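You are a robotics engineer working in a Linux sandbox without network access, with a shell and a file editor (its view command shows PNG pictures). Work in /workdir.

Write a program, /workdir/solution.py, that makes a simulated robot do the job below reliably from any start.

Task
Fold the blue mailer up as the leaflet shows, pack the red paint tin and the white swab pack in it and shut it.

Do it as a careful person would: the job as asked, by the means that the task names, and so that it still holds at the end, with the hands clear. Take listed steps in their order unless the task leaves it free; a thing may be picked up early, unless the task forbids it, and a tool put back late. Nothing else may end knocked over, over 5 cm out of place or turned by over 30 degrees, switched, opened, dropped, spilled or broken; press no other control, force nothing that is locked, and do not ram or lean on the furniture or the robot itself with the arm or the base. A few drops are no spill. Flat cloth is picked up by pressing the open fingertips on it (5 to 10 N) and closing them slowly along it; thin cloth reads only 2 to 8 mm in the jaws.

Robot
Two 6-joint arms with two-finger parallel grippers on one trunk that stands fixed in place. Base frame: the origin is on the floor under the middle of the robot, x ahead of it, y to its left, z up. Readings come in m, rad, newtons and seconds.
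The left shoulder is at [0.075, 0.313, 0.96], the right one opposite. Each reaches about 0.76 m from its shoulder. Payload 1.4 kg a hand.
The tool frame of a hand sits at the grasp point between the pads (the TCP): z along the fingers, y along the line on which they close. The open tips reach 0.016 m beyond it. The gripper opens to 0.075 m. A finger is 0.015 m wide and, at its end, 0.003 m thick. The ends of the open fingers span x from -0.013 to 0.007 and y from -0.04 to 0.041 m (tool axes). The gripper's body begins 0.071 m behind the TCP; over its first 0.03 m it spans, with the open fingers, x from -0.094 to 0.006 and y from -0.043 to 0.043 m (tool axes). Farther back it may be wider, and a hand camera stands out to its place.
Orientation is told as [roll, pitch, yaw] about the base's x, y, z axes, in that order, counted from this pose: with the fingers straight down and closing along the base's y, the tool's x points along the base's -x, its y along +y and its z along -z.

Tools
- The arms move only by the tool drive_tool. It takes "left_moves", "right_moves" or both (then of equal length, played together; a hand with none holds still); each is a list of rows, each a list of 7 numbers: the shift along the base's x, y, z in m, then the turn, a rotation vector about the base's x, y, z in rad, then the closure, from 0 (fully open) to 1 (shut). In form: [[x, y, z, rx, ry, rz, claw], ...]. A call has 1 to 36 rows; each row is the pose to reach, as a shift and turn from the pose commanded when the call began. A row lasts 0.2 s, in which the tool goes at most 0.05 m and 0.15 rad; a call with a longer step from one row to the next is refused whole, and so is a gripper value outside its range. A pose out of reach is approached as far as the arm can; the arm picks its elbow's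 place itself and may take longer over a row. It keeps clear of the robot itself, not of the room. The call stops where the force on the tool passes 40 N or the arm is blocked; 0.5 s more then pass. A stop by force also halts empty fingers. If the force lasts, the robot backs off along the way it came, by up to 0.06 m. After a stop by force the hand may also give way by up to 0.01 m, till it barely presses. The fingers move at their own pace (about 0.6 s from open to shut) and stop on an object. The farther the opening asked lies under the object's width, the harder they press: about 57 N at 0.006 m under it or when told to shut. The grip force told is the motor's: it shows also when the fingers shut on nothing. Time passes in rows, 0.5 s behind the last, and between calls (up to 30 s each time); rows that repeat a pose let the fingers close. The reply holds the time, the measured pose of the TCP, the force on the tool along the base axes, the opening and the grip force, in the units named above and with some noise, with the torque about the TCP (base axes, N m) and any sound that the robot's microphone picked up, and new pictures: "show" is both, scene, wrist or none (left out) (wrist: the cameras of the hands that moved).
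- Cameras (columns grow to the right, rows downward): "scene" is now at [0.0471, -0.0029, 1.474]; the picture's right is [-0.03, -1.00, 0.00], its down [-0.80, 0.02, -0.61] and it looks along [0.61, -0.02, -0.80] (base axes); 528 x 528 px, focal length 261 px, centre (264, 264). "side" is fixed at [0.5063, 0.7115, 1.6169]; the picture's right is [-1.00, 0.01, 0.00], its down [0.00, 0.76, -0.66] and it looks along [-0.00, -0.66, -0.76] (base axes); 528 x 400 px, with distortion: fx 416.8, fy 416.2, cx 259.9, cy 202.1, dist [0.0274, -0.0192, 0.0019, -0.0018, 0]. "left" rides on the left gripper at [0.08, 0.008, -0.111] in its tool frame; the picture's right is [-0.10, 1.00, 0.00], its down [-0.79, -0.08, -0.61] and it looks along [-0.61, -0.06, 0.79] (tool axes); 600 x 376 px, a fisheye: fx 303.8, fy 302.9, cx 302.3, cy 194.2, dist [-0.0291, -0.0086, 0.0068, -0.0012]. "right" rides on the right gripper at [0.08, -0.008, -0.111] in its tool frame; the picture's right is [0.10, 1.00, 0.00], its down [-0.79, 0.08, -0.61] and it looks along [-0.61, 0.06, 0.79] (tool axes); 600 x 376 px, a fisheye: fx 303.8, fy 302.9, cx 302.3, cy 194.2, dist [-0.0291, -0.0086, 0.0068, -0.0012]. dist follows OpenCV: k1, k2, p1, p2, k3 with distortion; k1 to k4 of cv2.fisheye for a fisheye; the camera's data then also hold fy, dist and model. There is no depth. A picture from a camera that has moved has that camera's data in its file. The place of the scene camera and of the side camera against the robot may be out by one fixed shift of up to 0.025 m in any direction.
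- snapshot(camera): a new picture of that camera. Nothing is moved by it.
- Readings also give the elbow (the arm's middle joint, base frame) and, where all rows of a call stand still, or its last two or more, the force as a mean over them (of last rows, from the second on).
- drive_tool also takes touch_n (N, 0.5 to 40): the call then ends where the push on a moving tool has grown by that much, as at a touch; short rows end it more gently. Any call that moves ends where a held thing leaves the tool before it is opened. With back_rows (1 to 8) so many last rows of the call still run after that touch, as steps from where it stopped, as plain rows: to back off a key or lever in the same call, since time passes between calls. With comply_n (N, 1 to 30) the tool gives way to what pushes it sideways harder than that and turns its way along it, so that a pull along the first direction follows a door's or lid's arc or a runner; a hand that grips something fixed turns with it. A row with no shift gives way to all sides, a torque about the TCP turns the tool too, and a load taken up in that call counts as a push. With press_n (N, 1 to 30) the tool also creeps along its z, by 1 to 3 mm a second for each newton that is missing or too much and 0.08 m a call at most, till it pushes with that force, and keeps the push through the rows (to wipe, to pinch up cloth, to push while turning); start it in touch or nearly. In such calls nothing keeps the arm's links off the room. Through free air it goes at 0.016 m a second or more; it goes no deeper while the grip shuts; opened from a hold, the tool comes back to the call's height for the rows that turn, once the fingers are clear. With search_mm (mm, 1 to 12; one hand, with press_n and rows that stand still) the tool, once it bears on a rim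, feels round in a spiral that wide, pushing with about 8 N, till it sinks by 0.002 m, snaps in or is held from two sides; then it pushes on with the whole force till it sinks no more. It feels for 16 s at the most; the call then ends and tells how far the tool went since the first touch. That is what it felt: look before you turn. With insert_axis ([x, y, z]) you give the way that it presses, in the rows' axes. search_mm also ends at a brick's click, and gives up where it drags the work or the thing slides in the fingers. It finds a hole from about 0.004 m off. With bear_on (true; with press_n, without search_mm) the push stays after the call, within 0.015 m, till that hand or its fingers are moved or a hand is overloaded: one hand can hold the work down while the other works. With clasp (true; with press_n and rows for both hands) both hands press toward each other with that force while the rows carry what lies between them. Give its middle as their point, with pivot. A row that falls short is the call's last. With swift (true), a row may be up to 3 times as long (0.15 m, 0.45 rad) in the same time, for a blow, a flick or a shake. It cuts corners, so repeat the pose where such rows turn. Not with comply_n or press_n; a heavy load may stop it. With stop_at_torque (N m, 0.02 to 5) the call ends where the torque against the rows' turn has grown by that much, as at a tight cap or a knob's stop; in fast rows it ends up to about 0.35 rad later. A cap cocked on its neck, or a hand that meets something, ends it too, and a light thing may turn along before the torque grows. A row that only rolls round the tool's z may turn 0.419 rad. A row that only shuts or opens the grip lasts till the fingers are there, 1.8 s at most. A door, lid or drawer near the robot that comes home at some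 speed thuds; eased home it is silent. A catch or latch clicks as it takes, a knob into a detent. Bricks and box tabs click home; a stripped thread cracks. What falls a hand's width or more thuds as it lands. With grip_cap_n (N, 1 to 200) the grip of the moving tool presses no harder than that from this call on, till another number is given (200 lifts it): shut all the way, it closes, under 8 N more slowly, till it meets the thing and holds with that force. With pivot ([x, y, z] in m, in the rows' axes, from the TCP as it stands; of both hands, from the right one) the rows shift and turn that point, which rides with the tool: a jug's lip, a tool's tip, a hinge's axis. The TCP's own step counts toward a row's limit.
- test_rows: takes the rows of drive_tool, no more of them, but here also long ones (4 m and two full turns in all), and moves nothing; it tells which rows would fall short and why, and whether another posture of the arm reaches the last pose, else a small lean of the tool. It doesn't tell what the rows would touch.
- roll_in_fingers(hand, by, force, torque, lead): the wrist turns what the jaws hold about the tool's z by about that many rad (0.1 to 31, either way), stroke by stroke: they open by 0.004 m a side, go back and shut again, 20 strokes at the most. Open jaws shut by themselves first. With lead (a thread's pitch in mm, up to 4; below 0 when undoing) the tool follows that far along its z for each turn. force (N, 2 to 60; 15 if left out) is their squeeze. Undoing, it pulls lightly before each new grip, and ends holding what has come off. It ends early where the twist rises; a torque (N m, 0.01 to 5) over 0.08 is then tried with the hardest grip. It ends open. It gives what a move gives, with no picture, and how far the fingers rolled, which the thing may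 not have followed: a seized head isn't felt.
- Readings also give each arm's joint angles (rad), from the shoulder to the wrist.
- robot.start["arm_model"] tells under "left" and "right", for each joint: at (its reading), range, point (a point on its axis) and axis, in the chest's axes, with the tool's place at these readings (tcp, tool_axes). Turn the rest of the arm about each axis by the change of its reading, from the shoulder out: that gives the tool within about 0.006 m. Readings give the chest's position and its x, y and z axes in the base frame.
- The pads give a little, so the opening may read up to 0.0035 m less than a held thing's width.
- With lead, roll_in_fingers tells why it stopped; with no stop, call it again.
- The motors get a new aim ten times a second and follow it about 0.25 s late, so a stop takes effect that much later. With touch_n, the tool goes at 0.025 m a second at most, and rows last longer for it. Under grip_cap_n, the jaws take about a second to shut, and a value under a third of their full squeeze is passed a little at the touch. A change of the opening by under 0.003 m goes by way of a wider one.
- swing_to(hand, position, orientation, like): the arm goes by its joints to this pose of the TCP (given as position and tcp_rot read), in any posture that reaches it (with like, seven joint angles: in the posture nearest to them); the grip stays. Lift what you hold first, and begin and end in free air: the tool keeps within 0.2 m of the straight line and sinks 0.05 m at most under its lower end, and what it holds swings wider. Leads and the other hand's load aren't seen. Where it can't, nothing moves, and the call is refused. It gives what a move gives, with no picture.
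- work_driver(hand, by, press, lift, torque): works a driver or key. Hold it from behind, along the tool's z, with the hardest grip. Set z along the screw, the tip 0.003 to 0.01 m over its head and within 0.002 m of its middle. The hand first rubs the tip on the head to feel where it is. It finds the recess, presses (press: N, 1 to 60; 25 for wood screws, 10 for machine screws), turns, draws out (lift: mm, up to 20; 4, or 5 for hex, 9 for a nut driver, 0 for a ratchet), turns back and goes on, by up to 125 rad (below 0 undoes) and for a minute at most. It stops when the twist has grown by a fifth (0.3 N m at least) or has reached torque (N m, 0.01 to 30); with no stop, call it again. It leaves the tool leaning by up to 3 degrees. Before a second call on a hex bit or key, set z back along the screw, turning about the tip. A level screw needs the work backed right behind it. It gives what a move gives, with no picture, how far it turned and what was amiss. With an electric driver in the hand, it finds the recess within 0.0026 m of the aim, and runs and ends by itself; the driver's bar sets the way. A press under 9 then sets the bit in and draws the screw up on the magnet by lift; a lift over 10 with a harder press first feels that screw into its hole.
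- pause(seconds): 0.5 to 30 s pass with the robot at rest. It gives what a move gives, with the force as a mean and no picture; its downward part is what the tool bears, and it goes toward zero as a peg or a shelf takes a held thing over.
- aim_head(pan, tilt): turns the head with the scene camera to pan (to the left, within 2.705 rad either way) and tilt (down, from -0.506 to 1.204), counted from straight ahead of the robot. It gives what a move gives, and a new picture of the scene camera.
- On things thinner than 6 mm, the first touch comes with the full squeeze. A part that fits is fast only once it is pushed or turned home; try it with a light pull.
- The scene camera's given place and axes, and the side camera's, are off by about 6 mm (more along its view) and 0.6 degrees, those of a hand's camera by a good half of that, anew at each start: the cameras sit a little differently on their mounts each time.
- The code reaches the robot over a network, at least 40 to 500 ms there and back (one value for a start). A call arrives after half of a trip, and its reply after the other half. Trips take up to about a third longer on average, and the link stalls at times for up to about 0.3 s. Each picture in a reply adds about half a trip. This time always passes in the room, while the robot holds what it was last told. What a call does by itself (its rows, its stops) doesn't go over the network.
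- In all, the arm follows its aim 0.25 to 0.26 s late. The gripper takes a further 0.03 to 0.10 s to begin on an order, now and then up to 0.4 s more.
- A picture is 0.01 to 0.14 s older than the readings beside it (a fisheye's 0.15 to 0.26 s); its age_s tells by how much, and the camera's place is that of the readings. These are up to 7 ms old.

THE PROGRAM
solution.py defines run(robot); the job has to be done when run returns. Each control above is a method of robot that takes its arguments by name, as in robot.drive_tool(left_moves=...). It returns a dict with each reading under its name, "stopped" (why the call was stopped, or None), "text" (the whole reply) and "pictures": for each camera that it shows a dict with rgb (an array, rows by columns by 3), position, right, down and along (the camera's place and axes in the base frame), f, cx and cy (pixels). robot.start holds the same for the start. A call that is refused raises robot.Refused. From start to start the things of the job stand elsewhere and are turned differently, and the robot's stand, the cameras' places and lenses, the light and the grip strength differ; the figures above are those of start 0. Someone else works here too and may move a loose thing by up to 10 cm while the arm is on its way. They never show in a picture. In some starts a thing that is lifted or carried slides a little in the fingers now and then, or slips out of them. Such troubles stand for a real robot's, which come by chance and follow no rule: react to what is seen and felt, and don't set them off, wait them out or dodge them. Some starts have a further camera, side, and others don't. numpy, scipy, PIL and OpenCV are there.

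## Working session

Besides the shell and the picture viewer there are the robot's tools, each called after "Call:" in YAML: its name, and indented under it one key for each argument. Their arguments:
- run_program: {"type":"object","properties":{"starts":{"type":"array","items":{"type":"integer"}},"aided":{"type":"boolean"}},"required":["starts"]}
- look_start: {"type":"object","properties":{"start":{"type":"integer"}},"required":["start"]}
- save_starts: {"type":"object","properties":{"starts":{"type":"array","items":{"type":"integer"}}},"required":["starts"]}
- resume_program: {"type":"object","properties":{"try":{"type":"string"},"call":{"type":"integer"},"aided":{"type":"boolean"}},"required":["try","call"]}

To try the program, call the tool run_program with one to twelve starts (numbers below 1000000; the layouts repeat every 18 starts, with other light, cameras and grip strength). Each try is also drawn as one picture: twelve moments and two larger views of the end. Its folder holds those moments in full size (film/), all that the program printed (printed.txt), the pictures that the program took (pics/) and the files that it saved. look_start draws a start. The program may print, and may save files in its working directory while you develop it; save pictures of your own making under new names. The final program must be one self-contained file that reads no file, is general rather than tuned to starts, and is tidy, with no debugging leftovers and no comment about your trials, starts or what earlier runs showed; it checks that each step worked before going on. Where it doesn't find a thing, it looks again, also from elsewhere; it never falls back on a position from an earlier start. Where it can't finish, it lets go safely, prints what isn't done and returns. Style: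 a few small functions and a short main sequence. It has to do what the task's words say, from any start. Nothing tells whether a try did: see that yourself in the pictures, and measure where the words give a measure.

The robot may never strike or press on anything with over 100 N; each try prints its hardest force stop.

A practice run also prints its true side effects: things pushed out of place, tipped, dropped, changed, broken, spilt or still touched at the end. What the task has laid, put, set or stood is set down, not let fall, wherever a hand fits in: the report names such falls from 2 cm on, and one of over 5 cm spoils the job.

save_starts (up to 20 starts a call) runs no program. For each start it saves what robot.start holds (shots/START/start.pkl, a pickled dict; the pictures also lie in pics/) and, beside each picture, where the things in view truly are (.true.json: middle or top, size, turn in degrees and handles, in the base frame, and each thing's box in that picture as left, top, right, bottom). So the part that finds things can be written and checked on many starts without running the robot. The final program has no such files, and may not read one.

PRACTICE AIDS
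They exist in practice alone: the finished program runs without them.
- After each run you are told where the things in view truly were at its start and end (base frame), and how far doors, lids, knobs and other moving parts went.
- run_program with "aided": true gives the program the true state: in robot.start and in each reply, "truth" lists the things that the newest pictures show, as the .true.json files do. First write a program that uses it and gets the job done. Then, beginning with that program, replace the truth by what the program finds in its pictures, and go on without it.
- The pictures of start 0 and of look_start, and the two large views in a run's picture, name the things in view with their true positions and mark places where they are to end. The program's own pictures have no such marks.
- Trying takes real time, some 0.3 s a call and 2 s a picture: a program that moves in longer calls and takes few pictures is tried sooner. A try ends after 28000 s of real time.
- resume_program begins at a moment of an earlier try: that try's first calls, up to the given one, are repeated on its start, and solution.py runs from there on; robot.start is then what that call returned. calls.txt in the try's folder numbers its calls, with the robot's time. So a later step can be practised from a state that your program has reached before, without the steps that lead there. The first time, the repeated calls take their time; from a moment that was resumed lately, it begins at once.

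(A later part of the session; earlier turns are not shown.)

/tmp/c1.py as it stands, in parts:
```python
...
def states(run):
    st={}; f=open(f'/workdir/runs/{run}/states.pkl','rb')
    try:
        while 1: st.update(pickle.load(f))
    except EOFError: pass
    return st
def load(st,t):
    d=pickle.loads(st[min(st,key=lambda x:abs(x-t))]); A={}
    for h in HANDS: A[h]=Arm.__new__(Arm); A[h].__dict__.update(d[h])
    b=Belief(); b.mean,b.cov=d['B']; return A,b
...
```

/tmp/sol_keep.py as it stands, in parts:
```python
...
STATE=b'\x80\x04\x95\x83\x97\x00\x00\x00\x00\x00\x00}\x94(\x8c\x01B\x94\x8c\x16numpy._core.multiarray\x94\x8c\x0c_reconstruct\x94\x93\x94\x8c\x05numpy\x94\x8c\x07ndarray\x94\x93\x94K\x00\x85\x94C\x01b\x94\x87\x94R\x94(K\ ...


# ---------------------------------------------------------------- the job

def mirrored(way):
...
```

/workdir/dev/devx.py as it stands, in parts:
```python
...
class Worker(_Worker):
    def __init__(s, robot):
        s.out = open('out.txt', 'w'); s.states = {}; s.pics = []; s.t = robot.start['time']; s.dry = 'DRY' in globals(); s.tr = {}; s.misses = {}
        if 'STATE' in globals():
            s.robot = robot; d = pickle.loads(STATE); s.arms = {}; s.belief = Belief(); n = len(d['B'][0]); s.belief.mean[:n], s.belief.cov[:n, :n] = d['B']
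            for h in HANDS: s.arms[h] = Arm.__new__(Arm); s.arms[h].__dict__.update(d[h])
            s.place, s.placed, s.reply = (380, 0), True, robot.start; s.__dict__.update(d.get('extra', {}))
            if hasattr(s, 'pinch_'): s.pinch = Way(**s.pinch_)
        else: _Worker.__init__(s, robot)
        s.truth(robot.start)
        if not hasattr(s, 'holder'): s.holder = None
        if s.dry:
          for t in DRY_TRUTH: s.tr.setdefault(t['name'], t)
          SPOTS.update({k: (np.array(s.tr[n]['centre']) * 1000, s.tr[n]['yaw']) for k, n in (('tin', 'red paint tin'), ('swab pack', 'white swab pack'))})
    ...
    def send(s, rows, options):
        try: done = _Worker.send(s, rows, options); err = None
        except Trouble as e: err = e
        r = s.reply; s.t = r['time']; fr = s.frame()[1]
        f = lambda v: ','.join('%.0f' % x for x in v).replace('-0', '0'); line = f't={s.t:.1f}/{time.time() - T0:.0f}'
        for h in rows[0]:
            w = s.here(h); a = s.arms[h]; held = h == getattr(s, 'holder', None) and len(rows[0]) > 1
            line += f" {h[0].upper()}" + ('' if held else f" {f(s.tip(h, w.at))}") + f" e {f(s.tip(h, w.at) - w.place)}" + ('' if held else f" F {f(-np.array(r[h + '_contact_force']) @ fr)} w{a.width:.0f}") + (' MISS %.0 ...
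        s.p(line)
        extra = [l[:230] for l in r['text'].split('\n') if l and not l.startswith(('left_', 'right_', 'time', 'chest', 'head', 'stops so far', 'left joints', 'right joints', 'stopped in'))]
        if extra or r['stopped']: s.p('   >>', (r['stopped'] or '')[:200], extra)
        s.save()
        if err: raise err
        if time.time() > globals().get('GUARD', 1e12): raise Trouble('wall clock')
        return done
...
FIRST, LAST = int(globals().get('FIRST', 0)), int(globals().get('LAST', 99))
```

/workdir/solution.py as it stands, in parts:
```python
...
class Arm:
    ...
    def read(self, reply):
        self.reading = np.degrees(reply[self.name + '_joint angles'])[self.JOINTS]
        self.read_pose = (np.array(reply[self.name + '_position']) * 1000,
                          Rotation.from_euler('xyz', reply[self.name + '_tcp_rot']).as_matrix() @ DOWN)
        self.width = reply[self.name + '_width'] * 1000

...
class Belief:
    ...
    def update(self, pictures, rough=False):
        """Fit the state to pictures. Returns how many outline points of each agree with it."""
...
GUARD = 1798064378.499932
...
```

```bash
cd /workdir; sed -n 340,672p dev/core.py
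```

```text
        self.cov[index, :] = self.cov[:, index] = 0
        self.mean[index], self.cov[index, index] = value, np.square(spread)

    def expect(self, crease, angle, spread):
        self.reset(self.ANGLES[CREASES.index(crease)], angle, spread)

    def loosen(self, shift, yaw):
        index = self.POSE[[0, 1, 3]]
        self.cov[index, index] += np.square([shift, shift, yaw])

    def camera(self, picture, x=None):
        x = self.mean if x is None else x
        errors = x[self.CAMERA[picture.name]]
        if picture.arm:
            return picture.camera(errors + np.r_[np.zeros(6), x[self.SHAKE]])
        place, axes = picture.camera(errors)
        place, axes = self.from_room(place, axes.T, x)
        return place, axes.T

    def pixels(self, picture, x, outward=0):
        """Where the outlines of the panels' visible faces lie in a picture."""
        place, axes = self.camera(picture, x)
        origin, frame = self.frame(x)
        eye, points = (place - origin) @ frame, []
        for (rot, shift), (flat, normals, _) in zip(panel_frames(self.angles(x)).values(), OUTLINES):
            face = 1.5 * np.clip((eye - shift) @ rot[:, 2] / 1.5, -1, 1)
            points.append((flat + outward * normals + face * UP) @ rot.T + shift)
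        return picture.project(np.concatenate(points) @ frame.T + origin, place, axes)

    def overlap(self, picture, x):
        return float(picture.vote[picture.cover(self.pixels(picture, x), 0.5) > 0].sum())

    def search(self, pictures, root, rounds=7, count=70):
        """Rough fit: the state, in units of its spread, at which the panels best cover the blue."""
        centre, width, best = np.zeros(len(root)), 1.0, (-np.inf, None)
        for _ in range(rounds):
            tries = centre + width * self.random.standard_normal((count, len(root)))
            tries[0] = centre
            scores = np.array([sum(self.overlap(p, self.mean + root @ z) for p in pictures) for z in tries])
            order = np.argsort(-scores)
            best = max(best, (scores[order[0]], tries[order[0]]), key=lambda pair: pair[0])
            centre, width = (tries[order[:5]].mean(0) + best[1]) / 2, width * 0.65
        return best[1]

    def sweep(self, pictures):
        """Rough fit of the mailer's pose and of its loose creases, one after the other."""
        spread, start = np.sqrt(np.diag(self.cov)), self.mean.copy()
        loose = [i for i in np.r_[self.POSE[[0, 1, 3]], self.ANGLES] if spread[i] > 1.5]
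        sizes = [np.sqrt(np.sum(picture.vote > 0) + 500) for picture in pictures]

        def score(x):
            doubt = 0.1 * np.sum(((x - start)[loose] / spread[loose]) ** 2)
            return sum(self.overlap(picture, x) / size for picture, size in zip(pictures, sizes)) - doubt

        best = score(self.mean)
        for width, count in ((3, 12), (2, 8), (0.8, 4), (0.4, 4), (0.2, 2), (0.1, 2)):
            for i in sorted(loose, key=lambda i: -spread[i] * (1 + (i in self.POSE))):
                if width * spread[i] > 1.2:
                    tries = self.mean + np.outer(np.linspace(-width, width, count) * spread[i], np.arange(len(start)) == i)
                    scores = [score(x) for x in tries]
                    if max(scores) > best:
                        best, self.mean = max(scores), tries[np.argmax(scores)]

    def agreement(self, picture):
        """Share of the mailer's expected shape in a picture that is blue and not background."""
        votes = picture.vote[picture.cover(self.pixels(picture, self.mean), 0.5) > 0]
        return (np.sum(votes > 0) + 1) / (np.sum(votes != 0) + 1)

    def edge_terms(self, picture, x, root, reach):
        """Misfit of the mailer's outline in a picture (pixels) and its derivative by the state."""
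        pixels = self.pixels(picture, x)
        along = np.concatenate([np.roll(p, -1, 0) - p for p in np.split(pixels, CUTS)])
        normals = along[:, ::-1] * [1, -1] / (np.linalg.norm(along, axis=1)[:, None] + 1e-9)
        normals *= np.where(((self.pixels(picture, x, 1) - pixels) * normals).sum(1) < 0, -1, 1)[:, None]
        free = 1 - picture.cover(pixels).astype(np.float32)
        use = ~CORNER & (np.linalg.norm(along, axis=1) > 0.5)
        for distance in (2.5, 5):
            use &= map_coordinates(free, (pixels + distance * normals).T[::-1], order=0) > 0
        jac = np.zeros((use.sum(), len(x)))
        if not use.any():
            return np.zeros(0), jac
        for i in np.r_[self.CAMERA[picture.name], self.SHAKE, self.TRUNK, self.POSE, self.ANGLES]:
            if self.cov[i, i] < 0.01:
                continue
            moved = self.pixels(picture, x + 0.01 * np.eye(len(x))[i])
            jac[:, i] = ((moved - pixels) * normals)[use].sum(1) / 0.01
        jac[:, self.BLEED[picture.name]] = -1
        jac, pixels = jac @ root, pixels - x[self.BLEED[picture.name]] * normals
        reach = np.minimum(reach, 3 + 3 * np.linalg.norm(jac, axis=1))
        misfit, found = picture.find_edges(pixels[use], normals[use], reach)
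        return misfit[found], jac[found]

    def fit_mount(self, pictures):
        """Place a hand's camera by where it sees that hand's own open fingertips."""
        picture, index = pictures[0], self.CAMERA[pictures[0].name][:6]
        seen = np.nanmedian([p.find_fingertips() for p in pictures], axis=0)
        expected, jac = picture.fingertips(self.mean[index]), np.zeros((4, len(self.mean)))
        for i, change in zip(index, np.eye(6)):
            jac[:, i] = (picture.fingertips(self.mean[index] + 0.1 * change) - expected).ravel() / 0.1
        misfit, spread = (seen - expected).ravel(), jac @ self.cov @ jac.T + 2 * np.eye(4)
        if misfit @ np.linalg.solve(spread, misfit) < 30:
            gain = self.cov @ jac.T @ np.linalg.inv(spread)
            self.mean, self.cov = self.mean + gain @ misfit, self.cov - gain @ jac @ self.cov

    def update(self, pictures, rough=False):
        """Fit the state to pictures. Returns how many outline points of each agree with it."""
        self.reset(self.SHAKE, 0, 0.15)
        values, vectors = np.linalg.eigh(self.cov)
        root = vectors * np.sqrt(np.maximum(values, 0))
        z = self.search(pictures, root) if rough else np.zeros(len(root))
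        for reach in (18, 12, 8, 5, 3, 3)[0 if rough else 1:]:
            terms = [self.edge_terms(picture, self.mean + root @ z, root, reach) for picture in pictures]
            misfit, jac = (np.concatenate(part) for part in zip(*terms))
            step = np.zeros(len(z))
            for _ in range(5):
                weight = 0.3 / (1 + ((misfit - jac @ step) / max(0.8, reach / 5)) ** 2) / max(1, reach / 5) ** 2
                normal = jac.T @ (jac * weight[:, None]) + np.eye(len(z))
                step = np.linalg.solve(normal, jac.T @ (weight * misfit) - z)
            z = z + step
        self.mean, self.cov = self.mean + root @ z, root @ np.linalg.solve(normal, root.T)
        return [int((np.abs(misfit) < 1.5).sum()) for misfit, _ in terms]


# ---------------------------------------------------------------- the robot

class Worker:
    """Moves both hands in the mailer's frame and keeps the belief up to date."""

    def __init__(self, robot):
        self.robot = robot
        self.arms = {name: Arm(name, robot.start) for name in HANDS}
        self.belief = Belief()
        self.reply, self.pictures = robot.start, []
        self.place, self.placed = (350, 0), False
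        self.holder = self.pinch = None
        self.loose = []

    def frame(self):
        """Origin and axes in which paths are given: the mailer's or, until it lies there, those of its work place."""
        x = self.belief.mean.copy()
        if not self.placed:
            x[Belief.POSE[[0, 1, 3]]] = *self.place, -90
        return self.belief.frame(x)

    def tip(self, name, at=TIP):
        """Where a point of a hand truly is, in the mailer's frame."""
        (place, hand), (origin, frame) = self.arms[name].pose(), self.frame()
        return (place + hand @ at - origin) @ frame

    def here(self, name, at=None):
        """The last path point of a hand."""
        arm, (origin, frame) = self.arms[name], self.frame()
        place, hand = arm.pose(arm.goal)
        at = arm.at if at is None else np.array(at, float)
        return Way((place + hand @ at - origin) @ frame, frame.T @ hand, arm.gap, arm.force @ frame, at)

    def leg(self, ends, speed):
        """Aims, row by row, for the hands to go straight to these path points together."""
        origin, frame = self.frame()
        starts = {name: self.here(name, end.at) for name, end in ends.items()}
        swings = {name: turn_of(end.hand @ starts[name].hand.T) for name, end in ends.items()}
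        count = int(np.ceil(max(max(np.linalg.norm(end.place - starts[name].place) / speed,
                                    np.linalg.norm(swings[name]) / min(6.5, speed * 0.6),
                                    np.linalg.norm(end.force - starts[name].force) / 2.5, 0.1)
                                for name, end in ends.items())))
        rows = []
        for share in np.arange(1, count + 1) / count:
            row = {}
            for name, end in ends.items():
                arm, start = self.arms[name], starts[name]
                place = start.place + share * (end.place - start.place)
                force = start.force + share * (end.force - start.force)
                aim, miss = arm.step(origin + frame @ place, frame @ turn(share * swings[name]) @ start.hand,
                                     frame @ force, start.at)
                self.note_miss(name, miss)
                arm.gap = start.gap + share * (end.gap - start.gap)
                row[name] = (*aim, arm.gap)
            rows.append(row)
        return rows

    def note_miss(self, name, miss):
        pass

    def move(self, speed=30, hold=0, **paths):
        """Drive the hands along paths, point by point together; speed is in mm a row."""
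        options = {key: paths.pop(key) for key in list(paths) if key not in HANDS}
        rows = []
        for i in range(max(map(len, paths.values()))):
            rows += self.leg({name: path[i] for name, path in paths.items() if i < len(path)},
                             speed[min(i, len(speed) - 1)] if np.ndim(speed) else speed)
        self.play(rows + [{}] * hold, options)

    def play(self, rows, options):
        """Send rows of aims in calls that the robot accepts. Card that gives way between the fingers
        ends a call early: then go on."""
        moving = {name for row in rows for name in row} or HANDS
        for _ in range(12):
            last, fine = {name: (*arm.aim, arm.gap) for name, arm in self.arms.items()}, []
            stay, last = last, {name: last[name] for name in moving}
            for row in rows:
                row = {**last, **row}
                swings = {name: turn_of(row[name][1] @ last[name][1].T) for name in row}
                count = int(1 + max(max(np.linalg.norm(row[name][0] - last[name][0]) / 48,
                                        np.linalg.norm(swings[name]) / 8.4) for name in row))
                for share in np.arange(1, count + 1) / count:
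                    fine.append({name: (last[name][0] + share * (row[name][0] - last[name][0]),
                                        turn(share * swings[name]) @ last[name][1], row[name][2]) for name in row})
                last = row
            done = self.send(fine[:36], options)
            if done == len(fine):
                return
            rows = fine[done:]
            if self.reply['stopped']:
                moving, rows = HANDS, [{**stay, **row} for row in rows]

    def send(self, rows, options):
        """One call of the robot; returns how many of its rows are done."""
        moves = {}
        for name in rows[0]:
            place, hand = self.arms[name].aim
            moves[name + '_moves'] = [[*map(float, (row[name][0] - place) / 1000),
                                       *map(float, np.radians(turn_of(row[name][1] @ hand.T))),
                                       float(np.clip(1 - row[name][2] / OPEN, 0, 1))] for row in rows]
        reply = self.reply = self.robot.drive_tool(**moves, **options)
        for name, arm in self.arms.items():
            arm.read(reply)
            arm.aim = arm.read_pose if reply['stopped'] else rows[-1].get(name, arm.aim)[:2]
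        early = re.search(r'row (\d+).*left the tool', reply['stopped'] or '')
        if early:
            return max(0, min(int(early[1]), len(rows)) - 2)
        if reply['stopped']:
            for arm in self.arms.values():
                arm.relax()
        if reply['stopped'] or 'out of reach' in reply['text']:
            raise Mishap('a hand was stopped')
        return len(rows)

    def settle(self):
        """With both hands in free air, take out what is left between the aims and the hands."""
        for arm in self.arms.values():
            (p0, r0), (p1, r1) = arm.forward(arm.goal)[:2], arm.forward(arm.reading)[:2]
            if np.linalg.norm(p1 - p0) > 3.5:
                arm.aim, arm.goal = (arm.aim[0] + p1 - p0, r1 @ r0.T @ arm.aim[1]), arm.reading

    def picture(self, name):
        return Picture(name, self.robot.snapshot(camera=name)['pictures'][name], self.arms.get(name))

    def look(self, *cameras, rough=False):
        """Fit the belief to new pictures. If they do not agree with it, search again for a mailer
        that has been moved. Returns whether they agree."""
        self.pictures, fits = [self.picture(name) for name in cameras], []
        for doubt in ((0, 0), (50, 12)):
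            belief = copy.deepcopy(self.belief)
            belief.loosen(*doubt)
            if not rough or any(doubt):
                belief.sweep(self.pictures)
            support = [belief.update([picture], rough)[0] for picture in self.pictures]
            agreement = np.mean([belief.agreement(picture) for picture in self.pictures])
            fits.append((sum(support) * agreement ** 4, agreement, belief))
            self.note_fit(support, agreement)
            if agreement > 0.92:
                break
        _, agreement, belief = max(fits, key=lambda fit: fit[0])
        self.belief.mean, self.belief.cov = belief.mean, belief.cov
        self.recalibrate()
        return agreement > 0.85

    def note_fit(self, support, agreement):
        pass

    def recalibrate(self):
        for name, arm in self.arms.items():
            arm.offset = self.belief.mean[Belief.CAMERA[name][6:]]


def find_blank(worker):
    """First guess at the flat blank's pose from the scene camera, then a fit to its outline."""
    belief, picture = worker.belief, worker.picture('scene')
    count, labels, stats, _ = cv2.connectedComponentsWithStats(picture.blue.astype(np.uint8))
    if count < 2:
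        return False
    rows, columns = np.nonzero(labels == 1 + stats[1:, cv2.CC_STAT_AREA].argmax())
    data = picture.data
    rays = np.c_[(columns - data['cx']) / data['f'], (rows - data['cy']) / data['f'], np.ones(len(rows))] @ picture.axes
    depths = (belief.mean[belief.POSE[2]] - picture.place[2]) / np.minimum(rays[:, 2], -0.1)
    middle = np.average(picture.place + depths[:, None] * rays, axis=0, weights=depths ** 3)
    guesses = []
    for yaw in range(-180, 180, 6):
        x = belief.mean.copy()
        x[belief.POSE[[0, 1, 3]]] = *(middle - turn(yaw * UP) @ [0, 55, 0])[:2], yaw
        guesses.append((belief.overlap(picture, x), *x[belief.POSE[[0, 1, 3]]]))
    belief.reset(belief.POSE[[0, 1, 3]], max(guesses)[1:], [30, 30, 6])
    return belief.update([picture], rough=True)[0] > 120


# ---------------------------------------------------------------- the things to pack

ITEMS = {'tin': (120, 52, 19), 'swab pack': (82, 50, 20)}


def find_item(worker, picture, item, height=0):
    """Middle (u, v) of an item that lies at this height and the direction of its length, or None."""
    length, width, thickness = ITEMS[item]
    (origin, frame), (place, axes) = worker.frame(), worker.belief.camera(picture)
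    grid = np.stack(np.meshgrid(np.arange(-700, 700, 2.0), np.arange(-300, 450, 2.0), height + thickness / 2), -1)[:, :, 0]
    points = grid @ frame.T + origin
    pixels = picture.project(points, place, axes).astype(np.float32)
    seen = cv2.remap(picture.clear, pixels, None, cv2.INTER_NEAREST) * ((points - place) @ axes[2] > 30) > 0
    rgb = cv2.remap(cv2.blur(picture.data['rgb'], (2, 2)), pixels + 0.5, None, cv2.INTER_LINEAR).astype(np.float32)
    light = rgb.sum(2) + 30
    redness, tint = (rgb[..., 0] - rgb[..., 1]) / light, (rgb[..., 2] - rgb[..., 0]) / light
    desk = seen & (tint < -0.02) & (np.hypot(grid[..., 0], 2 * grid[..., 1] - 200) < 480)
    if desk.sum() < 500:
        return None
    redness, light = redness - np.median(redness[desk]), light / np.median(light[desk])
    if item == 'tin':
        mark = body = redness > 0.11
    else:
        mark = (redness < -0.07) & (rgb[..., 1] > rgb[..., 2] + 3)
        body = mark | (tint > np.median(tint[desk]) + 0.035) & (tint < 0.05) & (light > 0.6)
    mask = cv2.morphologyEx((body & seen).astype(np.uint8), cv2.MORPH_OPEN, np.ones((3, 3), np.uint8))
    mask = cv2.morphologyEx(mask, cv2.MORPH_CLOSE, np.ones((7, 7), np.uint8))
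    best = (0.5, None)
    for contour in cv2.findContours(mask, cv2.RETR_EXTERNAL, cv2.CHAIN_APPROX_SIMPLE)[0]:
        (column, row), sides, angle = cv2.minAreaRect(contour)
        middle = grid[0, 0, :2] + [2 * column, 2 * row]
        angle += 90 * (sides[1] > sides[0])
        eye = ((place - origin) @ frame - [*middle, height]) @ turn(angle * UP)
        misfit = np.abs(np.log((2 * np.sort(sides)[::-1] + 2) / ([length, width] + thickness * np.abs(eye[:2] / eye[2])))).sum()
        inside = cv2.drawContours(np.zeros_like(mask), [contour], 0, 1, -1) > 0 if misfit < best[0] else None
        if inside is not None and mark[inside].mean() > 0.04:
            best = misfit, (*middle, angle)
    return best[1]
```

```bash
cd /workdir; for s in 4 8; do echo "--- $s"; awk '/== roll_side/{f=1} f' runs/075_start$s/out.txt | grep -n -A60 'TOP' | tail -42 | cut -c1-150; done
```

```text
--- 4
15:TOP 23 4
16-t=283.7/915 R e 0,0,0 L -68,-8,96 e 3,-17,-4 F 4,-2,-4 w72
17:TOP 51 4
18-SNAP 284 350 -97 -93.0 li=13 lo=90 lt=40 lw=15 lid=5
19-t=285.3/923 R e 1,0,-1 L -64,-4,82 e 7,-14,0 F 0,-2,-5 w72
20:TOP 77 4
21-t=286.5/928 R e 0,1,0 L -68,-6,69 e 5,-16,-1 F 0,1,-7 w72
22:TOP 102 4
23-SNAP 286 350 -97 -93.0 back=91 lt=94 lw=7 lid=3
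24-SNAP 286 350 -97 -93.0 
25-t=290.6/948 R e 0,1,0 L -69,0,62 e -1,0,-4 F 3,3,-5 w66
26-SNAP 291 350 -97 -93.0 back=86 li=16 lt=97 lw=2
27-t=292.5/958 R e -1,2,1 L -71,7,50 e -9,12,4 F -3,-2,-2 w47
28-   >> stopped in row 5 (left hand): the held thing left the tool; the commanded pose is now the measured one []
29-t=294.0/963 L -71,-2,44 e -9,3,-2 F 1,0,-2 w44 R e 1,4,0
30-SNAP 294 356 -100 -94.0 li=56 lt=91
31-t=295.9/972 R e 1,3,0 L -81,-3,34 e 2,2,7 F -4,-2,-3 w20
32-t=297.3/978 R e 0,4,0 L -91,-3,35 e 3,2,6 F 0,-1,-4 w13
33-SNAP 297 356 -99 -94.0 back=83 li=100 lt=72
34-t=299.6/988 R e 0,4,0 L -91,-2,34 e 4,3,20 F 2,3,-19 w14
35-SNAP 300 356 -99 -94.0 
36-t=301.6/997 R e 0,3,0 L -82,-3,35 e 3,2,11 F 1,1,0 w18
37-t=303.0/1002 R e 0,3,0 L -94,-3,35 e 1,2,6 F 0,-1,0 w9
38-SNAP 303 356 -99 -94.0 li=110 lt=70
39-t=305.9/1015 R e 0,4,0 L -93,-3,32 e 1,2,18 F 2,4,-21 w9
40-SNAP 306 356 -99 -94.0 li=100 lt=80
41-t=307.9/1022 R e 0,3,0 L -87,-4,33 e -2,1,10 F 2,3,0 w18
42-t=309.3/1026 R e 0,4,0 L -96,-5,33 e -1,0,4 F 2,2,0 w9
43-SNAP 309 356 -99 -94.0 
44-t=311.5/1037 R e 0,3,0 L -94,-5,32 e 1,0,18 F 3,4,-23 w9
45-SNAP 312 356 -99 -94.0 
46-t=314.3/1049 R e 0,4,0 L -87,-6,32 e -2,-1,8 F 0,0,-1 w18
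47-t=318.4/1064 R e 0,4,0 L -210,-4,108 e -5,-4,-2 F -2,-1,1 w0
48-TROUBLE the left side wall is not locked
49-t=319.4/1068 L -215,-7,106 e -5,-4,-2 F -3,-1,1 w0
50-t=322.5/1079 L -291,-33,199 e -5,-6,-2 F -1,-2,0 w0
51-t=325.1/1090 L -210,-4,108 e -5,-4,-2 F 2,1,0 w0
52-t=326.6/1093 R 66,-59,34 e 3,-3,-5 F 0,0,1 w23
53-t=329.6/1099 R 164,-62,126 e 3,-1,0 F 2,2,1 w23
54-t=331.7/1104 R 208,-3,107 e 3,-3,-3 F -1,1,0 w0
--- 8
15:TOP 26 4
16-t=265.4/883 R e -1,1,0 L -65,-5,95 e 5,-15,-4 F 4,-2,-4 w72
17:TOP 56 4
18-SNAP 265 372 -10 -92.0 back=89 base=0 li=13 lo=90 lt=44 lw=14 lid=5
19-t=267.0/892 R e 1,0,-1 L -64,-4,77 e 8,-14,-1 F 1,-1,-5 w72
20:TOP 86 4
21-SNAP 267 372 -10 -92.0 lt=74 lw=8 lid=3
22-t=270.9/910 R e -2,1,1 L -70,9,65 e -2,9,-1 F 1,0,-4 w66
23-SNAP 271 372 -10 -92.0 back=84 li=16 lt=87 lw=2
24-t=272.8/919 R e -2,3,2 L -67,14,52 e -5,19,7 F -2,-2,-1 w44
25-   >> stopped in row 5 (left hand): the held thing left the tool; the commanded pose is now the measured one []
26-t=273.9/924 L -70,-3,44 e -8,3,-2 F 2,3,-2 w44 R e -1,1,0
27-SNAP 274 377 -12 -94.0 li=68 lo=88 lt=77 lw=-1
28-t=275.6/931 R e -1,1,0 L -83,-4,30 e 0,1,4 F -1,0,-3 w17
29-t=277.1/935 R e -1,1,0 L -95,-4,31 e 0,1,2 F -2,-1,0 w8
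30-SNAP 277 377 -11 -94.0 li=112 lt=68
31-t=279.8/947 R e -2,2,0 L -94,-3,24 e 0,2,10 F 0,3,-15 w9
32-SNAP 280 377 -11 -94.0 li=109 lt=72
33-t=281.7/953 R e -2,2,0 L -88,-8,24 e -3,-2,0 F 0,-2,2 w18
34-t=283.4/960 R e -2,1,0 L -96,-9,25 e -2,-4,-3 F -2,-3,1 w9
35-SNAP 283 377 -10 -93.0 
36-t=285.6/971 R e -2,2,0 L -95,-8,23 e -1,-3,9 F 1,3,-17 w9
37-SNAP 286 377 -10 -94.0 
38-t=287.5/979 R e -2,2,0 L -90,-11,23 e -5,-6,-1 F 1,1,1 w18
39-t=288.9/985 R e -3,2,0 L -97,-11,24 e -2,-6,-5 F -1,-1,0 w9
40-SNAP 289 378 -9 -93.0 li=111 lt=69
41-t=291.1/994 R e -3,2,-1 L -96,-11,22 e -2,-6,8 F -1,3,-20 w9
42-SNAP 291 378 -9 -94.0 
43-t=293.2/1003 R e -3,2,-1 L -88,-10,24 e -3,-5,0 F -2,0,1 w18
44-t=297.2/1018 R e -3,2,-1 L -211,-5,108 e -6,-5,-2 F -1,-2,0 w0
45-TROUBLE the left side wall is not locked
46-t=298.2/1021 L -217,-9,107 e -6,-4,-1 F -1,-2,0 w0
47-t=301.2/1030 L -294,-35,199 e -6,-6,-2 F 0,0,1 w0
48-t=303.8/1039 L -211,-4,107 e -6,-4,-3 F -1,-1,0 w0
49-t=305.2/1043 R 67,-61,36 e 2,0,-4 F -2,0,-1 w22
50-t=308.2/1048 R 167,-72,126 e 3,-5,-1 F 0,-3,0 w22
51-t=310.2/1053 R 208,-3,107 e 3,-2,-3 F -2,1,0 w0
```

```bash
cd /workdir; for s in 0 1 4 5 7 8 9 11 13 14 16; do echo "--- $s $(grep -c -i click runs/075_start$s/out.txt)"; awk '/== roll_side/{f=1} f' runs/075_start$s/out.txt | grep SNAP | tail -9 | cut -c6-110 | tr '\n' '|'; echo; done
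```

```text
--- 0 0
394 387 -6 -92.0 li=29 lt=76|398 388 -6 -92.0 back=84 li=37 lt=86 lw=1|400 388 -6 -92.0 li=51|403 389 -6 -92.0 li=111 lt=69|405 389 -6 -92.0 |409 389 -6 -93.0 |411 389 -6 -93.0 |414 389 -7 -93.0 |417 389 -7 -93.0 |
--- 1 0
280 378 -29 -92.0 back=91 li=27 lt=87 lw=7 lid=3|284 378 -29 -92.0 back=84 lt=89 lw=3|286 378 -29 -92.0 li=46|289 379 -29 -93.0 li=114 lt=66|291 379 -29 -93.0 |294 379 -29 -93.0 li=111 lt=69|297 379 -29 -93.0 |300 380 -30 -93.0 |302 380 -30 -93.0 li=108 lt=72|
--- 4 0
286 350 -97 -93.0 |291 350 -97 -93.0 back=86 li=16 lt=97 lw=2|294 356 -100 -94.0 li=56 lt=91|297 356 -99 -94.0 back=83 li=100 lt=72|300 356 -99 -94.0 |303 356 -99 -94.0 li=110 lt=70|306 356 -99 -94.0 li=100 lt=80|309 356 -99 -94.0 |312 356 -99 -94.0 |
--- 5 0
307 359 -129 -92.0 li=14 lt=94|311 359 -129 -92.0 back=85 li=20 lw=1|313 359 -129 -92.0 li=36|316 360 -130 -93.0 back=83 li=111 lt=69|318 360 -130 -93.0 |321 360 -130 -93.0 |323 361 -130 -93.0 |326 361 -130 -93.0 |328 361 -130 -93.0 |
--- 7 0
323 366 -66 -92.0 back=91 li=19 lt=90 lw=8|328 366 -66 -92.0 back=85 li=23 lw=1|330 366 -66 -92.0 li=43|334 367 -66 -93.0 lfe=92 li=99 lt=72|337 367 -66 -93.0 lbe=90 lfe=90 li=111 lt=69|341 368 -66 -93.0 |344 368 -66 -93.0 |349 368 -66 -93.0 |351 368 -66 -93.0 |
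--- 8 0
267 372 -10 -92.0 lt=74 lw=8 lid=3|271 372 -10 -92.0 back=84 li=16 lt=87 lw=2|274 377 -12 -94.0 li=68 lo=88 lt=77 lw=-1|277 377 -11 -94.0 li=112 lt=68|280 377 -11 -94.0 li=109 lt=72|283 377 -10 -93.0 |286 377 -10 -94.0 |289 378 -9 -93.0 li=111 lt=69|291 378 -9 -94.0 |
--- 9 0
296 378 -11 -93.0 li=44 lt=68|300 379 -11 -93.0 back=83 li=52 lt=70 lw=1|302 379 -11 -93.0 li=72|305 379 -11 -93.0 li=113 lt=67|307 379 -11 -93.0 |310 380 -11 -93.0 |312 380 -11 -93.0 |315 380 -11 -93.0 li=116 lt=63|317 380 -11 -93.0 |
--- 11 0
335 363 -29 -92.0 back=91 li=23 lt=90 lw=7 lid=3|340 363 -29 -92.0 back=84 lw=2|343 363 -29 -92.0 li=43|347 364 -30 -92.0 lbe=90 li=111 lt=69|350 364 -30 -92.0 |354 364 -30 -92.0 |357 364 -30 -92.0 |362 364 -30 -92.0 |365 364 -30 -92.0 |
--- 13 0
353 387 -52 -92.0 lt=95 lw=7|358 388 -53 -93.0 back=86 li=20 lw=1|360 388 -53 -93.0 li=34 lt=98|364 389 -53 -93.0 back=84 li=89 lt=79|366 389 -53 -93.0 |371 389 -53 -93.0 li=103 lt=70|373 390 -53 -94.0 lbe=90 li=100 lt=80|377 390 -53 -94.0 |380 390 -53 -94.0 |
--- 14 0
342 402 -46 -93.0 lt=80 lw=8|346 403 -46 -93.0 back=84 li=26 lt=90 lw=1|349 403 -46 -93.0 li=46|353 404 -47 -94.0 lbe=90 li=111 lt=69|356 404 -47 -94.0 |360 404 -47 -94.0 |363 404 -47 -94.0 |367 404 -47 -94.0 |370 404 -47 -94.0 |
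--- 16 0
268 352 -117 -91.0 back=91 li=18 lt=91 lw=10|272 352 -118 -91.0 back=85 li=22 lw=3|274 352 -118 -91.0 li=39|277 354 -119 -92.0 back=83 li=111 lt=69|280 354 -119 -92.0 li=103 lt=77|283 354 -119 -92.0 |285 354 -119 -92.0 |289 354 -119 -92.0 |291 354 -119 -92.0 |
```

```bash
cd /workdir; ls runs/075_start4 | head -30; ls runs/075_start4/pics | tail -5; for r in 050 051 057 058 059; do echo "--- $r"; grep -B7 -A3 -i click runs/${r}_start10/out.txt | cut -c1-150; done
```

```text
calls.txt
film
film.png
look0005.9_1.pkl
look0010.6_2.pkl
look0016.1_3.pkl
look0019.1_4.pkl
look0071.2_5.pkl
look0082.8_6.pkl
look0094.7_7.pkl
look0141.5_8.pkl
look0154.5_9.pkl
look0169.6_10.pkl
look0197.1_11.pkl
look0210.6_12.pkl
look0238.7_13.pkl
out.txt
pics
printed.txt
solution.py
states.pkl
177_scene.png
180_scene.json
180_scene.png
182_scene.json
182_scene.png
--- 050
t=260.8 l at [-86.2  -3.8  24. ] err [3.7 1.2 7.9] F [  0.9   1.5 -21.4] w8.7 
SNAP [0.356, -0.006, 0.741] -92.0 0 {'left inner': 112.8, 'left outer': 90.1, 'left front ear': 89.7, 'left top': 67.1, 'left back ear': 89.7, 'front'
t=262.9 l at [-86.1  -3.3  23.4] err [3.8 1.6 9.4] F [  1.2   2.7 -25.3] w8.7 
SNAP [0.356, -0.006, 0.741] -92.0 0 {'left inner': 111.6, 'left outer': 90.0, 'left front ear': 89.6, 'left top': 68.4, 'left back ear': 89.6, 'front'
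t=265.3 l at [-87.2  -6.3  19. ] err [ 2.6 -1.4  7. ] F [  0.1   2.8 -30.3] w8.9 
SNAP [0.356, -0.006, 0.741] -92.0 0 {'left inner': 106.4, 'left outer': 89.9, 'left front ear': 89.6, 'left top': 73.8, 'left back ear': 89.5, 'front'
t=267.3 l at [-93.9 -12.7   4.7] err [0. 0. 0.] F [ 0.7  1.9 -4.1] w12.6 
   >> stopped in row 2 (left hand): the force on the tool passed its limit at 40 N (the readings are from after the stop); the commanded pose is now t
--- 051
t=257.0 l at [-91.1  -4.4  19.5] err [3.5 0.6 3.6] F [ -0.4   0.8 -10.2] w8.6 
SNAP [0.356, -0.006, 0.741] -92.0 0 {'left outer': 90.0, 'left inner': 109.9, 'left front ear': 89.6, 'left top': 70.1, 'left back ear': 89.6, 'front'
t=260.1 l at [-86.6  -7.6  43.6] err [ 2.5 -2.5 -1.3] F [0.9 0.1 2.2] w11.6 
SNAP [0.356, -0.006, 0.742] -92.0 0 {'left top': 69.3, 'left inner': 109.5, 'left front ear': 89.6, 'left outer': 89.9, 'left back ear': 89.6, 'front'
t=262.8 l at [-92.1  -7.2  44.1] err [ 2.5 -2.1 -0.8] F [ 0.5  0.9 -0.2] w9.1 
SNAP [0.355, -0.005, 0.742] -92.0 0 {'left top': 68.9, 'left inner': 111.1, 'left front ear': 89.6, 'left outer': 90.0, 'left back ear': 89.6, 'front'
t=266.5 l at [-91.4  -5.8  16.5] err [ 3.1 -0.9  0.5] F [ -1.    0.7 -11.3] w9.4 
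   >>  ['heard: click, click']
SNAP [0.356, -0.006, 0.741] -92.0 0 {'left front ear': 89.5, 'left outer': 89.7, 'left inner': 97.3, 'left top': 83.0, 'left back ear': 89.5, 'front':
t=268.7 l at [-85.8  -5.1  16.5] err [2.3 0.1 0.1] F [-2.1 -1.1  1. ] w16.3 
SNAP [0.356, -0.006, 0.741] -92.0 0 {'left front ear': 89.5, 'left outer': 89.6, 'left inner': 97.0, 'left top': 82.3, 'left back ear': 89.5, 'front':
--- 057
t=296.4 L -96,-5,41 e -1,0,-4 F 0,-1,0 w13 R e -1,1,0
t=299.0 L -93,-4,30 e 1,1,13 F 3,3,-23 w14 R e -1,1,-1
SNAP [0.356, -0.006] -93.0 lbe=92 li=101 lt=72
t=302.0 L -83,-2,27 e 2,3,10 F 3,2,-3 w18 R e 0,1,-1
t=303.8 L -85,-6,42 e 0,-1,-3 F -2,-3,-1 w18 R e 0,1,-1
t=305.9 L -97,-5,42 e -3,0,-3 F -2,-2,0 w9 R e 0,1,-1
t=308.5 L -95,-3,30 e -1,2,13 F 2,3,-22 w9 R e -1,1,-1
   >>  ['heard: click, click']
SNAP [0.357, -0.007] -93.0 lbe=90 lt=81
t=311.4 L -85,-2,22 e 0,3,6 F 0,0,-2 w18 R e -1,1,-1
t=315.8 L -205,0,110 e 0,0,0 F -1,-2,0 w0 R e -1,1,-1
--- 058
--- 059
t=364.4 R 80,-4,30 e -3,1,3 F 1,-1,-4 w20 L e 1,1,-1
t=366.1 R 94,-4,31 e 0,0,2 F 4,-3,-1 w9 L e 1,1,-1
SNAP [0.351, 0.004] -89.0 front=86 lbe=90 lfe=90 li=100 lo=90 lt=80 rbe=90 rfe=90 ri=111 ro=90 rt=69 rw=13
t=369.7 R 94,-3,24 e -1,2,10 F -1,3,-16 w9 L e 0,1,-2
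   >>  ['heard: click, click']
SNAP [0.351, 0.004] -89.0 ri=98 rt=82
t=372.4 R 87,-6,23 e 2,-2,-2 F -1,1,1 w18 L e 0,1,-1
t=376.7 R 207,1,110 e 2,1,0 F 1,-2,0 w0 L e 0,0,-1
```

```bash
cd /workdir; ls runs/075_start4/pics | grep -v png | tail -4; ls runs/075_start4/film; tail -45 runs/075_start4/calls.txt | cut -c1-160; cat runs/075_start4/printed.txt | tail; python3 - <<'E'
import json,glob
f=sorted(glob.glob('shots/4/pics/*scene*.true.json')+glob.glob('shots/4/*scene*.true.json'))
print(f)
d=json.load(open(f[0]))
for t in (d['things'] if isinstance(d,dict) else d):
    if 'inner' in t['name'] or t['name']=='blue mailer' or 'top' in t['name']: print(t)
E
```

```text
175_scene.json
177_scene.json
180_scene.json
182_scene.json
00_0s.png
01_31s.png
02_69s.png
03_93s.png
04_128s.png
05_170s.png
06_224s.png
07_280s.png
08_287s.png
09_297s.png
10_309s.png
11_332s.png
121 251.0 s drive_tool
122 254.8 s drive_tool
123 259.1 s drive_tool
124 264.2 s drive_tool
125 264.3 s snapshot
126 267.2 s drive_tool
127 270.9 s drive_tool
128 274.4 s drive_tool
129 280.3 s drive_tool
130 280.6 s snapshot
131 282.1 s drive_tool
132 283.7 s drive_tool
133 283.8 s snapshot
134 285.3 s drive_tool
135 286.5 s drive_tool
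136 286.7 s snapshot
137 286.9 s snapshot
138 290.6 s drive_tool
139 290.7 s snapshot
140 292.5 s drive_tool
141 294.0 s drive_tool
142 294.1 s snapshot
143 295.9 s drive_tool
144 297.3 s drive_tool
145 297.4 s snapshot
146 299.6 s drive_tool
147 299.7 s snapshot
148 301.6 s drive_tool
149 303.0 s drive_tool
150 303.3 s snapshot
151 305.9 s drive_tool
152 306.0 s snapshot
153 307.9 s drive_tool
154 309.3 s drive_tool
155 309.4 s snapshot
156 311.5 s drive_tool
157 311.6 s snapshot
158 314.3 s drive_tool
159 318.4 s drive_tool
160 319.4 s drive_tool
161 322.5 s drive_tool
162 325.1 s drive_tool
163 326.6 s drive_tool
164 329.6 s drive_tool
165 331.7 s drive_tool
Not done: the left side wall is not locked
['shots/4/pics/000_scene.true.json']
{'name': 'blue mailer', 'centre': [0.381, -0.094, 0.741], 'size': [0.196, 0.118, 0.003], 'yaw': -108.0, 'tilt': 0, 'foot_top_z': [0.74, 0.743], 'box': [232, 242, 282, 270]}
{'name': 'blue mailer right wall top', 'centre': [0.33, -0.253, 0.741], 'moves': 'turns', 'axis': [-0.95, 0.31, 0.0], 'pivot': [0.331, -0.249, 0.741], 'now': 0.0, 'shut_open': [90.0, 0.0], 'box': [298, 245, 301, 270]}
{'name': 'blue mailer right inner wall', 'centre': [0.319, -0.286, 0.741], 'handles': [[0.311, -0.309, 0.741]], 'moves': 'turns', 'axis': [-0.95, 0.31, 0.0], 'pivot': [0.329, -0.256, 0.741], 'now': 0.0, 'shut_open': [90.0, 0.0], 'box': [300, 245, 317, 271]}
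```

```bash
cd /workdir
cat > dev/build.py <<'E'
# python3 dev/build.py EXP [RUN TIME]... [GUARD=minutes] [FIRST=n] [LAST=n] -> solution.py = core + devx + steps + EXP
import sys,pickle,glob,os,time
rd=lambda n: open(f'/workdir/dev/{n}.py').read()
opt=dict(a.split('=') for a in sys.argv[1:] if '=' in a); args=[a for a in sys.argv[1:] if '=' not in a]
src=rd('core')+rd('devx'); states={}
for run,t in zip(args[1::2],args[2::2]):
    d=sorted(glob.glob(f'/workdir/runs/{run}*'))[0]; st={}; f=open(d+'/states.pkl','rb')
    try:
        while 1: st.update(pickle.load(f))
    except EOFError: pass
    t=float(t); k=min(st,key=lambda x:abs(x-t)); states[k]=st[k]
    print(os.path.basename(d),k,[l.strip() for l in open(d+'/calls.txt') if abs(float(l.split()[1])-k)<0.11])
if states: src+=f'\nSTATE={states!r}\n'
for k,v in opt.items(): src+=f"\n{k} = {time.time()+60*float(v) if k=='GUARD' else v}\n"
open('/workdir/solution.py','w').write(src+rd('steps')+'\n'+'\n'.join(rd(n) for n in args[0].split('+')))
E
python3 - <<'E'
import re
s=open('/workdir/dev/devx.py').read()
s=s.replace("d = pickle.loads(STATE);","d = pickle.loads(STATE[min(STATE, key=lambda k: abs(k - s.t))]);")
s=s.replace("w{a.width:.0f}","w{a.width:.1f}")
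open('/workdir/dev/devx.py','w').write(s)
E
cat dev/dry.py; cat dev/e30.py
```

```text
# kinematic dry run: python3 dev/dry.py START [x=350] [v] [c]   (x= forces canonical pose; c = clearances)
import sys,pickle,json,os,re,numpy as np,cv2
D='/tmp/dry'+sys.argv[1]; os.makedirs(D,exist_ok=True); os.chdir(D)
src=re.sub(r'\nSTATE=.*\n','\n',open('/workdir/solution.py').read())
G={'DRY':True}; G.update({a.split('=')[0]:float(a.split('=')[1]) for a in sys.argv[2:] if a[0].isupper()}); exec(src,G)
Rot,turn,DOWN=G['Rotation'],G['turn'],G['DOWN']
opt=dict((a.split('=')+[1])[:2] for a in sys.argv[2:])
def cloud(gap):
    Z=np.arange(16,-72,-4.); zs=[-80,-55,-37,-12,16]; P={}
    pts=[(x,s*(gap/2+y),z) for z in Z for x in np.linspace(6,np.interp(z,zs,[-94,-94,-55,-30,-9]),3+int((16-z)/6)) for y in (0,np.interp(z,zs,[27,27,17,8,3])) for s in (-1,1)]
    pts=np.array(pts); P['tip']=pts[pts[:,2]>-5]; P['finger']=pts[pts[:,2]<=-5]
    box=lambda x,y,z,d=8: np.array([(a,b,c) for a in np.linspace(*x,2+int((x[1]-x[0])/d)) for b in np.linspace(*y,2+int((y[1]-y[0])/d)) for c in np.linspace(*z,2+int((z[1]-z[0])/d)) if a in x or b in y or c in z])
    P['body']=np.r_[box((-94,6),(-50,50),(-101,-71)),box((-80,-8),(-36,36),(-230,-101),12)]
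    P['cam']=np.r_[box((62,100),(-26,26),(-140,-102)),box((-8,62),(-15,15),(-128,-108))]
    return P
def panel_dist(pts,angles):
    out={'table':pts[:,2].min()}
    for name,(rot,shift) in G['panel_frames'](angles).items():
        q=(pts-shift)@rot; poly=np.array(G['PANELS'][name][3],np.float32); near=q[np.abs(q[:,2])<12]
        near=near[((near[:,:2]>poly.min(0)-12)&(near[:,:2]<poly.max(0)+12)).all(1)]
        if len(near):
            d=np.array([-cv2.pointPolygonTest(poly,(float(a),float(b)),True) for a,b,_ in near]); v=np.hypot(np.maximum(d,0),near[:,2])-1.5
            ins=near[d<0,2]
            out[name]=-min(ins.max(),-ins.min())-1.5 if len(ins) and ins.max()>0>ins.min() else v.min()
    return out
class R:
    class Refused(Exception): pass
    def __init__(s,n):
        s.start=pickle.load(open(f'/workdir/shots/{n}/start.pkl','rb'))
        s.T=json.load(open(f'/workdir/shots/{n}/pics/000_scene.true.json')); s.start['truth']=s.T; s.t=0
    def rep(s):
        r=dict(time=s.t,text='',stopped=None,truth=s.T)
        for h,a in s.w.arms.items():
            p,Q=a.forward(a.goal)[:2]
            r.update({h+'_position':p/1000,h+'_tcp_rot':Rot.from_matrix(Q@DOWN).as_euler('xyz'),h+'_width':max(a.gap,3)/1000,h+'_contact_force':[0,0,0],h+'_joint angles':np.radians(np.insert(a.goal,2,0))})
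        return r
    def drive_tool(s,**k):
        s.t+=0.2*len(k.get('left_moves',k.get('right_moves')))+0.8
        return s.rep()
    def pause(s,seconds): s.t+=seconds; return s.rep()
W=G['Worker']; init=W.__init__
def i2(s,robot):
    init(s,robot); robot.w=s; m=s.tr['blue mailer']
    s.belief.mean[G['Belief'].POSE]=(float(opt['x']),float(opt.get('y',0)),740,float(opt.get('yaw',-90))) if 'x' in opt else (m['centre'][0]*1000,m['centre'][1]*1000,740,m['yaw'])
W.__init__=i2
leg=W.leg
def leg2(s,ends,speed):
    from scipy.spatial import cKDTree
    a0={**s.belief.angles(),**getattr(s,'held',{})}; a1=s.belief.angles(); s.held={}
    for h,e in ends.items():
        key=tuple(np.round(np.abs(e.place),3)); s.held.update(G['HINT'].get(('m',key),G['HINT'].get(key,{})) if h=='left' else G['HINT'].get(key,{}))
    a1.update(s.held); st={h:s.here(h,ends[h].at if h in ends else None) for h in G['HANDS']}
    rows=leg(s,ends,speed); s.nleg=getattr(s,'nleg',0)+1; worst={}
    for h in ends:
        a=s.arms[h]; m=np.minimum(a.goal-a.range[:,0],a.range[:,1]-a.goal); m[2]=a.goal[2]-45
        if m.min()<9: worst[h[0]+' joint%d'%m.argmin()]=m.min()
    if 'c' in opt and s.placed:
        o,fr=s.belief.frame()
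        for f in np.linspace(0,1,min(len(rows),6)+1)[1:]:
            ang={k:a0[k]+f*(a1[k]-a0[k]) for k in a0}; allp={}
            for h in G['HANDS']:
                a=st[h]; e=ends.get(h,a); Rm=turn(f*G['turn_of'](e.hand@a.hand.T))@a.hand; p=a.place+f*(e.place-a.place)-Rm@a.at
                g=a.gap if e.gap is None else a.gap+f*(e.gap-a.gap); parts={k:v@Rm.T+p for k,v in cloud(g).items()}; allp[h]=np.concatenate(list(parts.values()))
                for k,v in parts.items():
                    for n,d in panel_dist(v,ang).items():
                        if d<dict(tip=-3,finger=-1.5).get(k,5) and not (g<1 and n=='front' and k in ('tip','finger') and abs(p[1]+59)<45 and abs(Rm[1,1])>0.7 and abs(abs((p+Rm@G['TIP'])[0])-62)<3): key=f'{h[0]} {k}/{n}'; worst[key]=min(worst.get(key,99),d)
                wp=allp[h]@fr.T+o; pl=wp[wp[:,2]<925]
                if len(pl) and pl[:,0].min()<175: worst[h[0]+' plate']=pl[:,0].min()-160
            d=cKDTree(allp['left']).query(allp['right'])[0].min()
            if d<45: worst['hands']=min(worst.get('hands',99),d)
    if worst: s.p('CLASH leg',s.nleg,{h[0]:np.round(e.place).tolist() for h,e in ends.items()},{k:round(v) for k,v in s.held.items()},' '.join(f'[{k} {v:.0f}]' for k,v in worst.items()))
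    return rows
W.leg=leg2
import glob
G['DRY_TRUTH']=[t for f in glob.glob(f'/workdir/shots/{sys.argv[1]}/pics/*.true.json') for d in [json.load(open(f))] for t in (d['things'] if isinstance(d,dict) else d)]
r=R(int(sys.argv[1])); G['run'](r); print('time',round(r.t))
for l in open('out.txt'):
    if l.startswith('==') and 'q' not in opt or re.search(r'MISS ([5-9]|\d\d)',l) or 'CLASH' in l and 'c' in opt or 'v' in opt: print(l.strip().replace('CLASH ','').replace('.0',''))
def run(robot):
    w=Worker(robot); B=w.belief
    crease_lid(w,'left'); B.loosen(5,2); w.look('left','scene',rough=True)
    shut_lid(w,'right'); B.loosen(5,2); w.look('left','right','scene',rough=True); w.snap('side')
```

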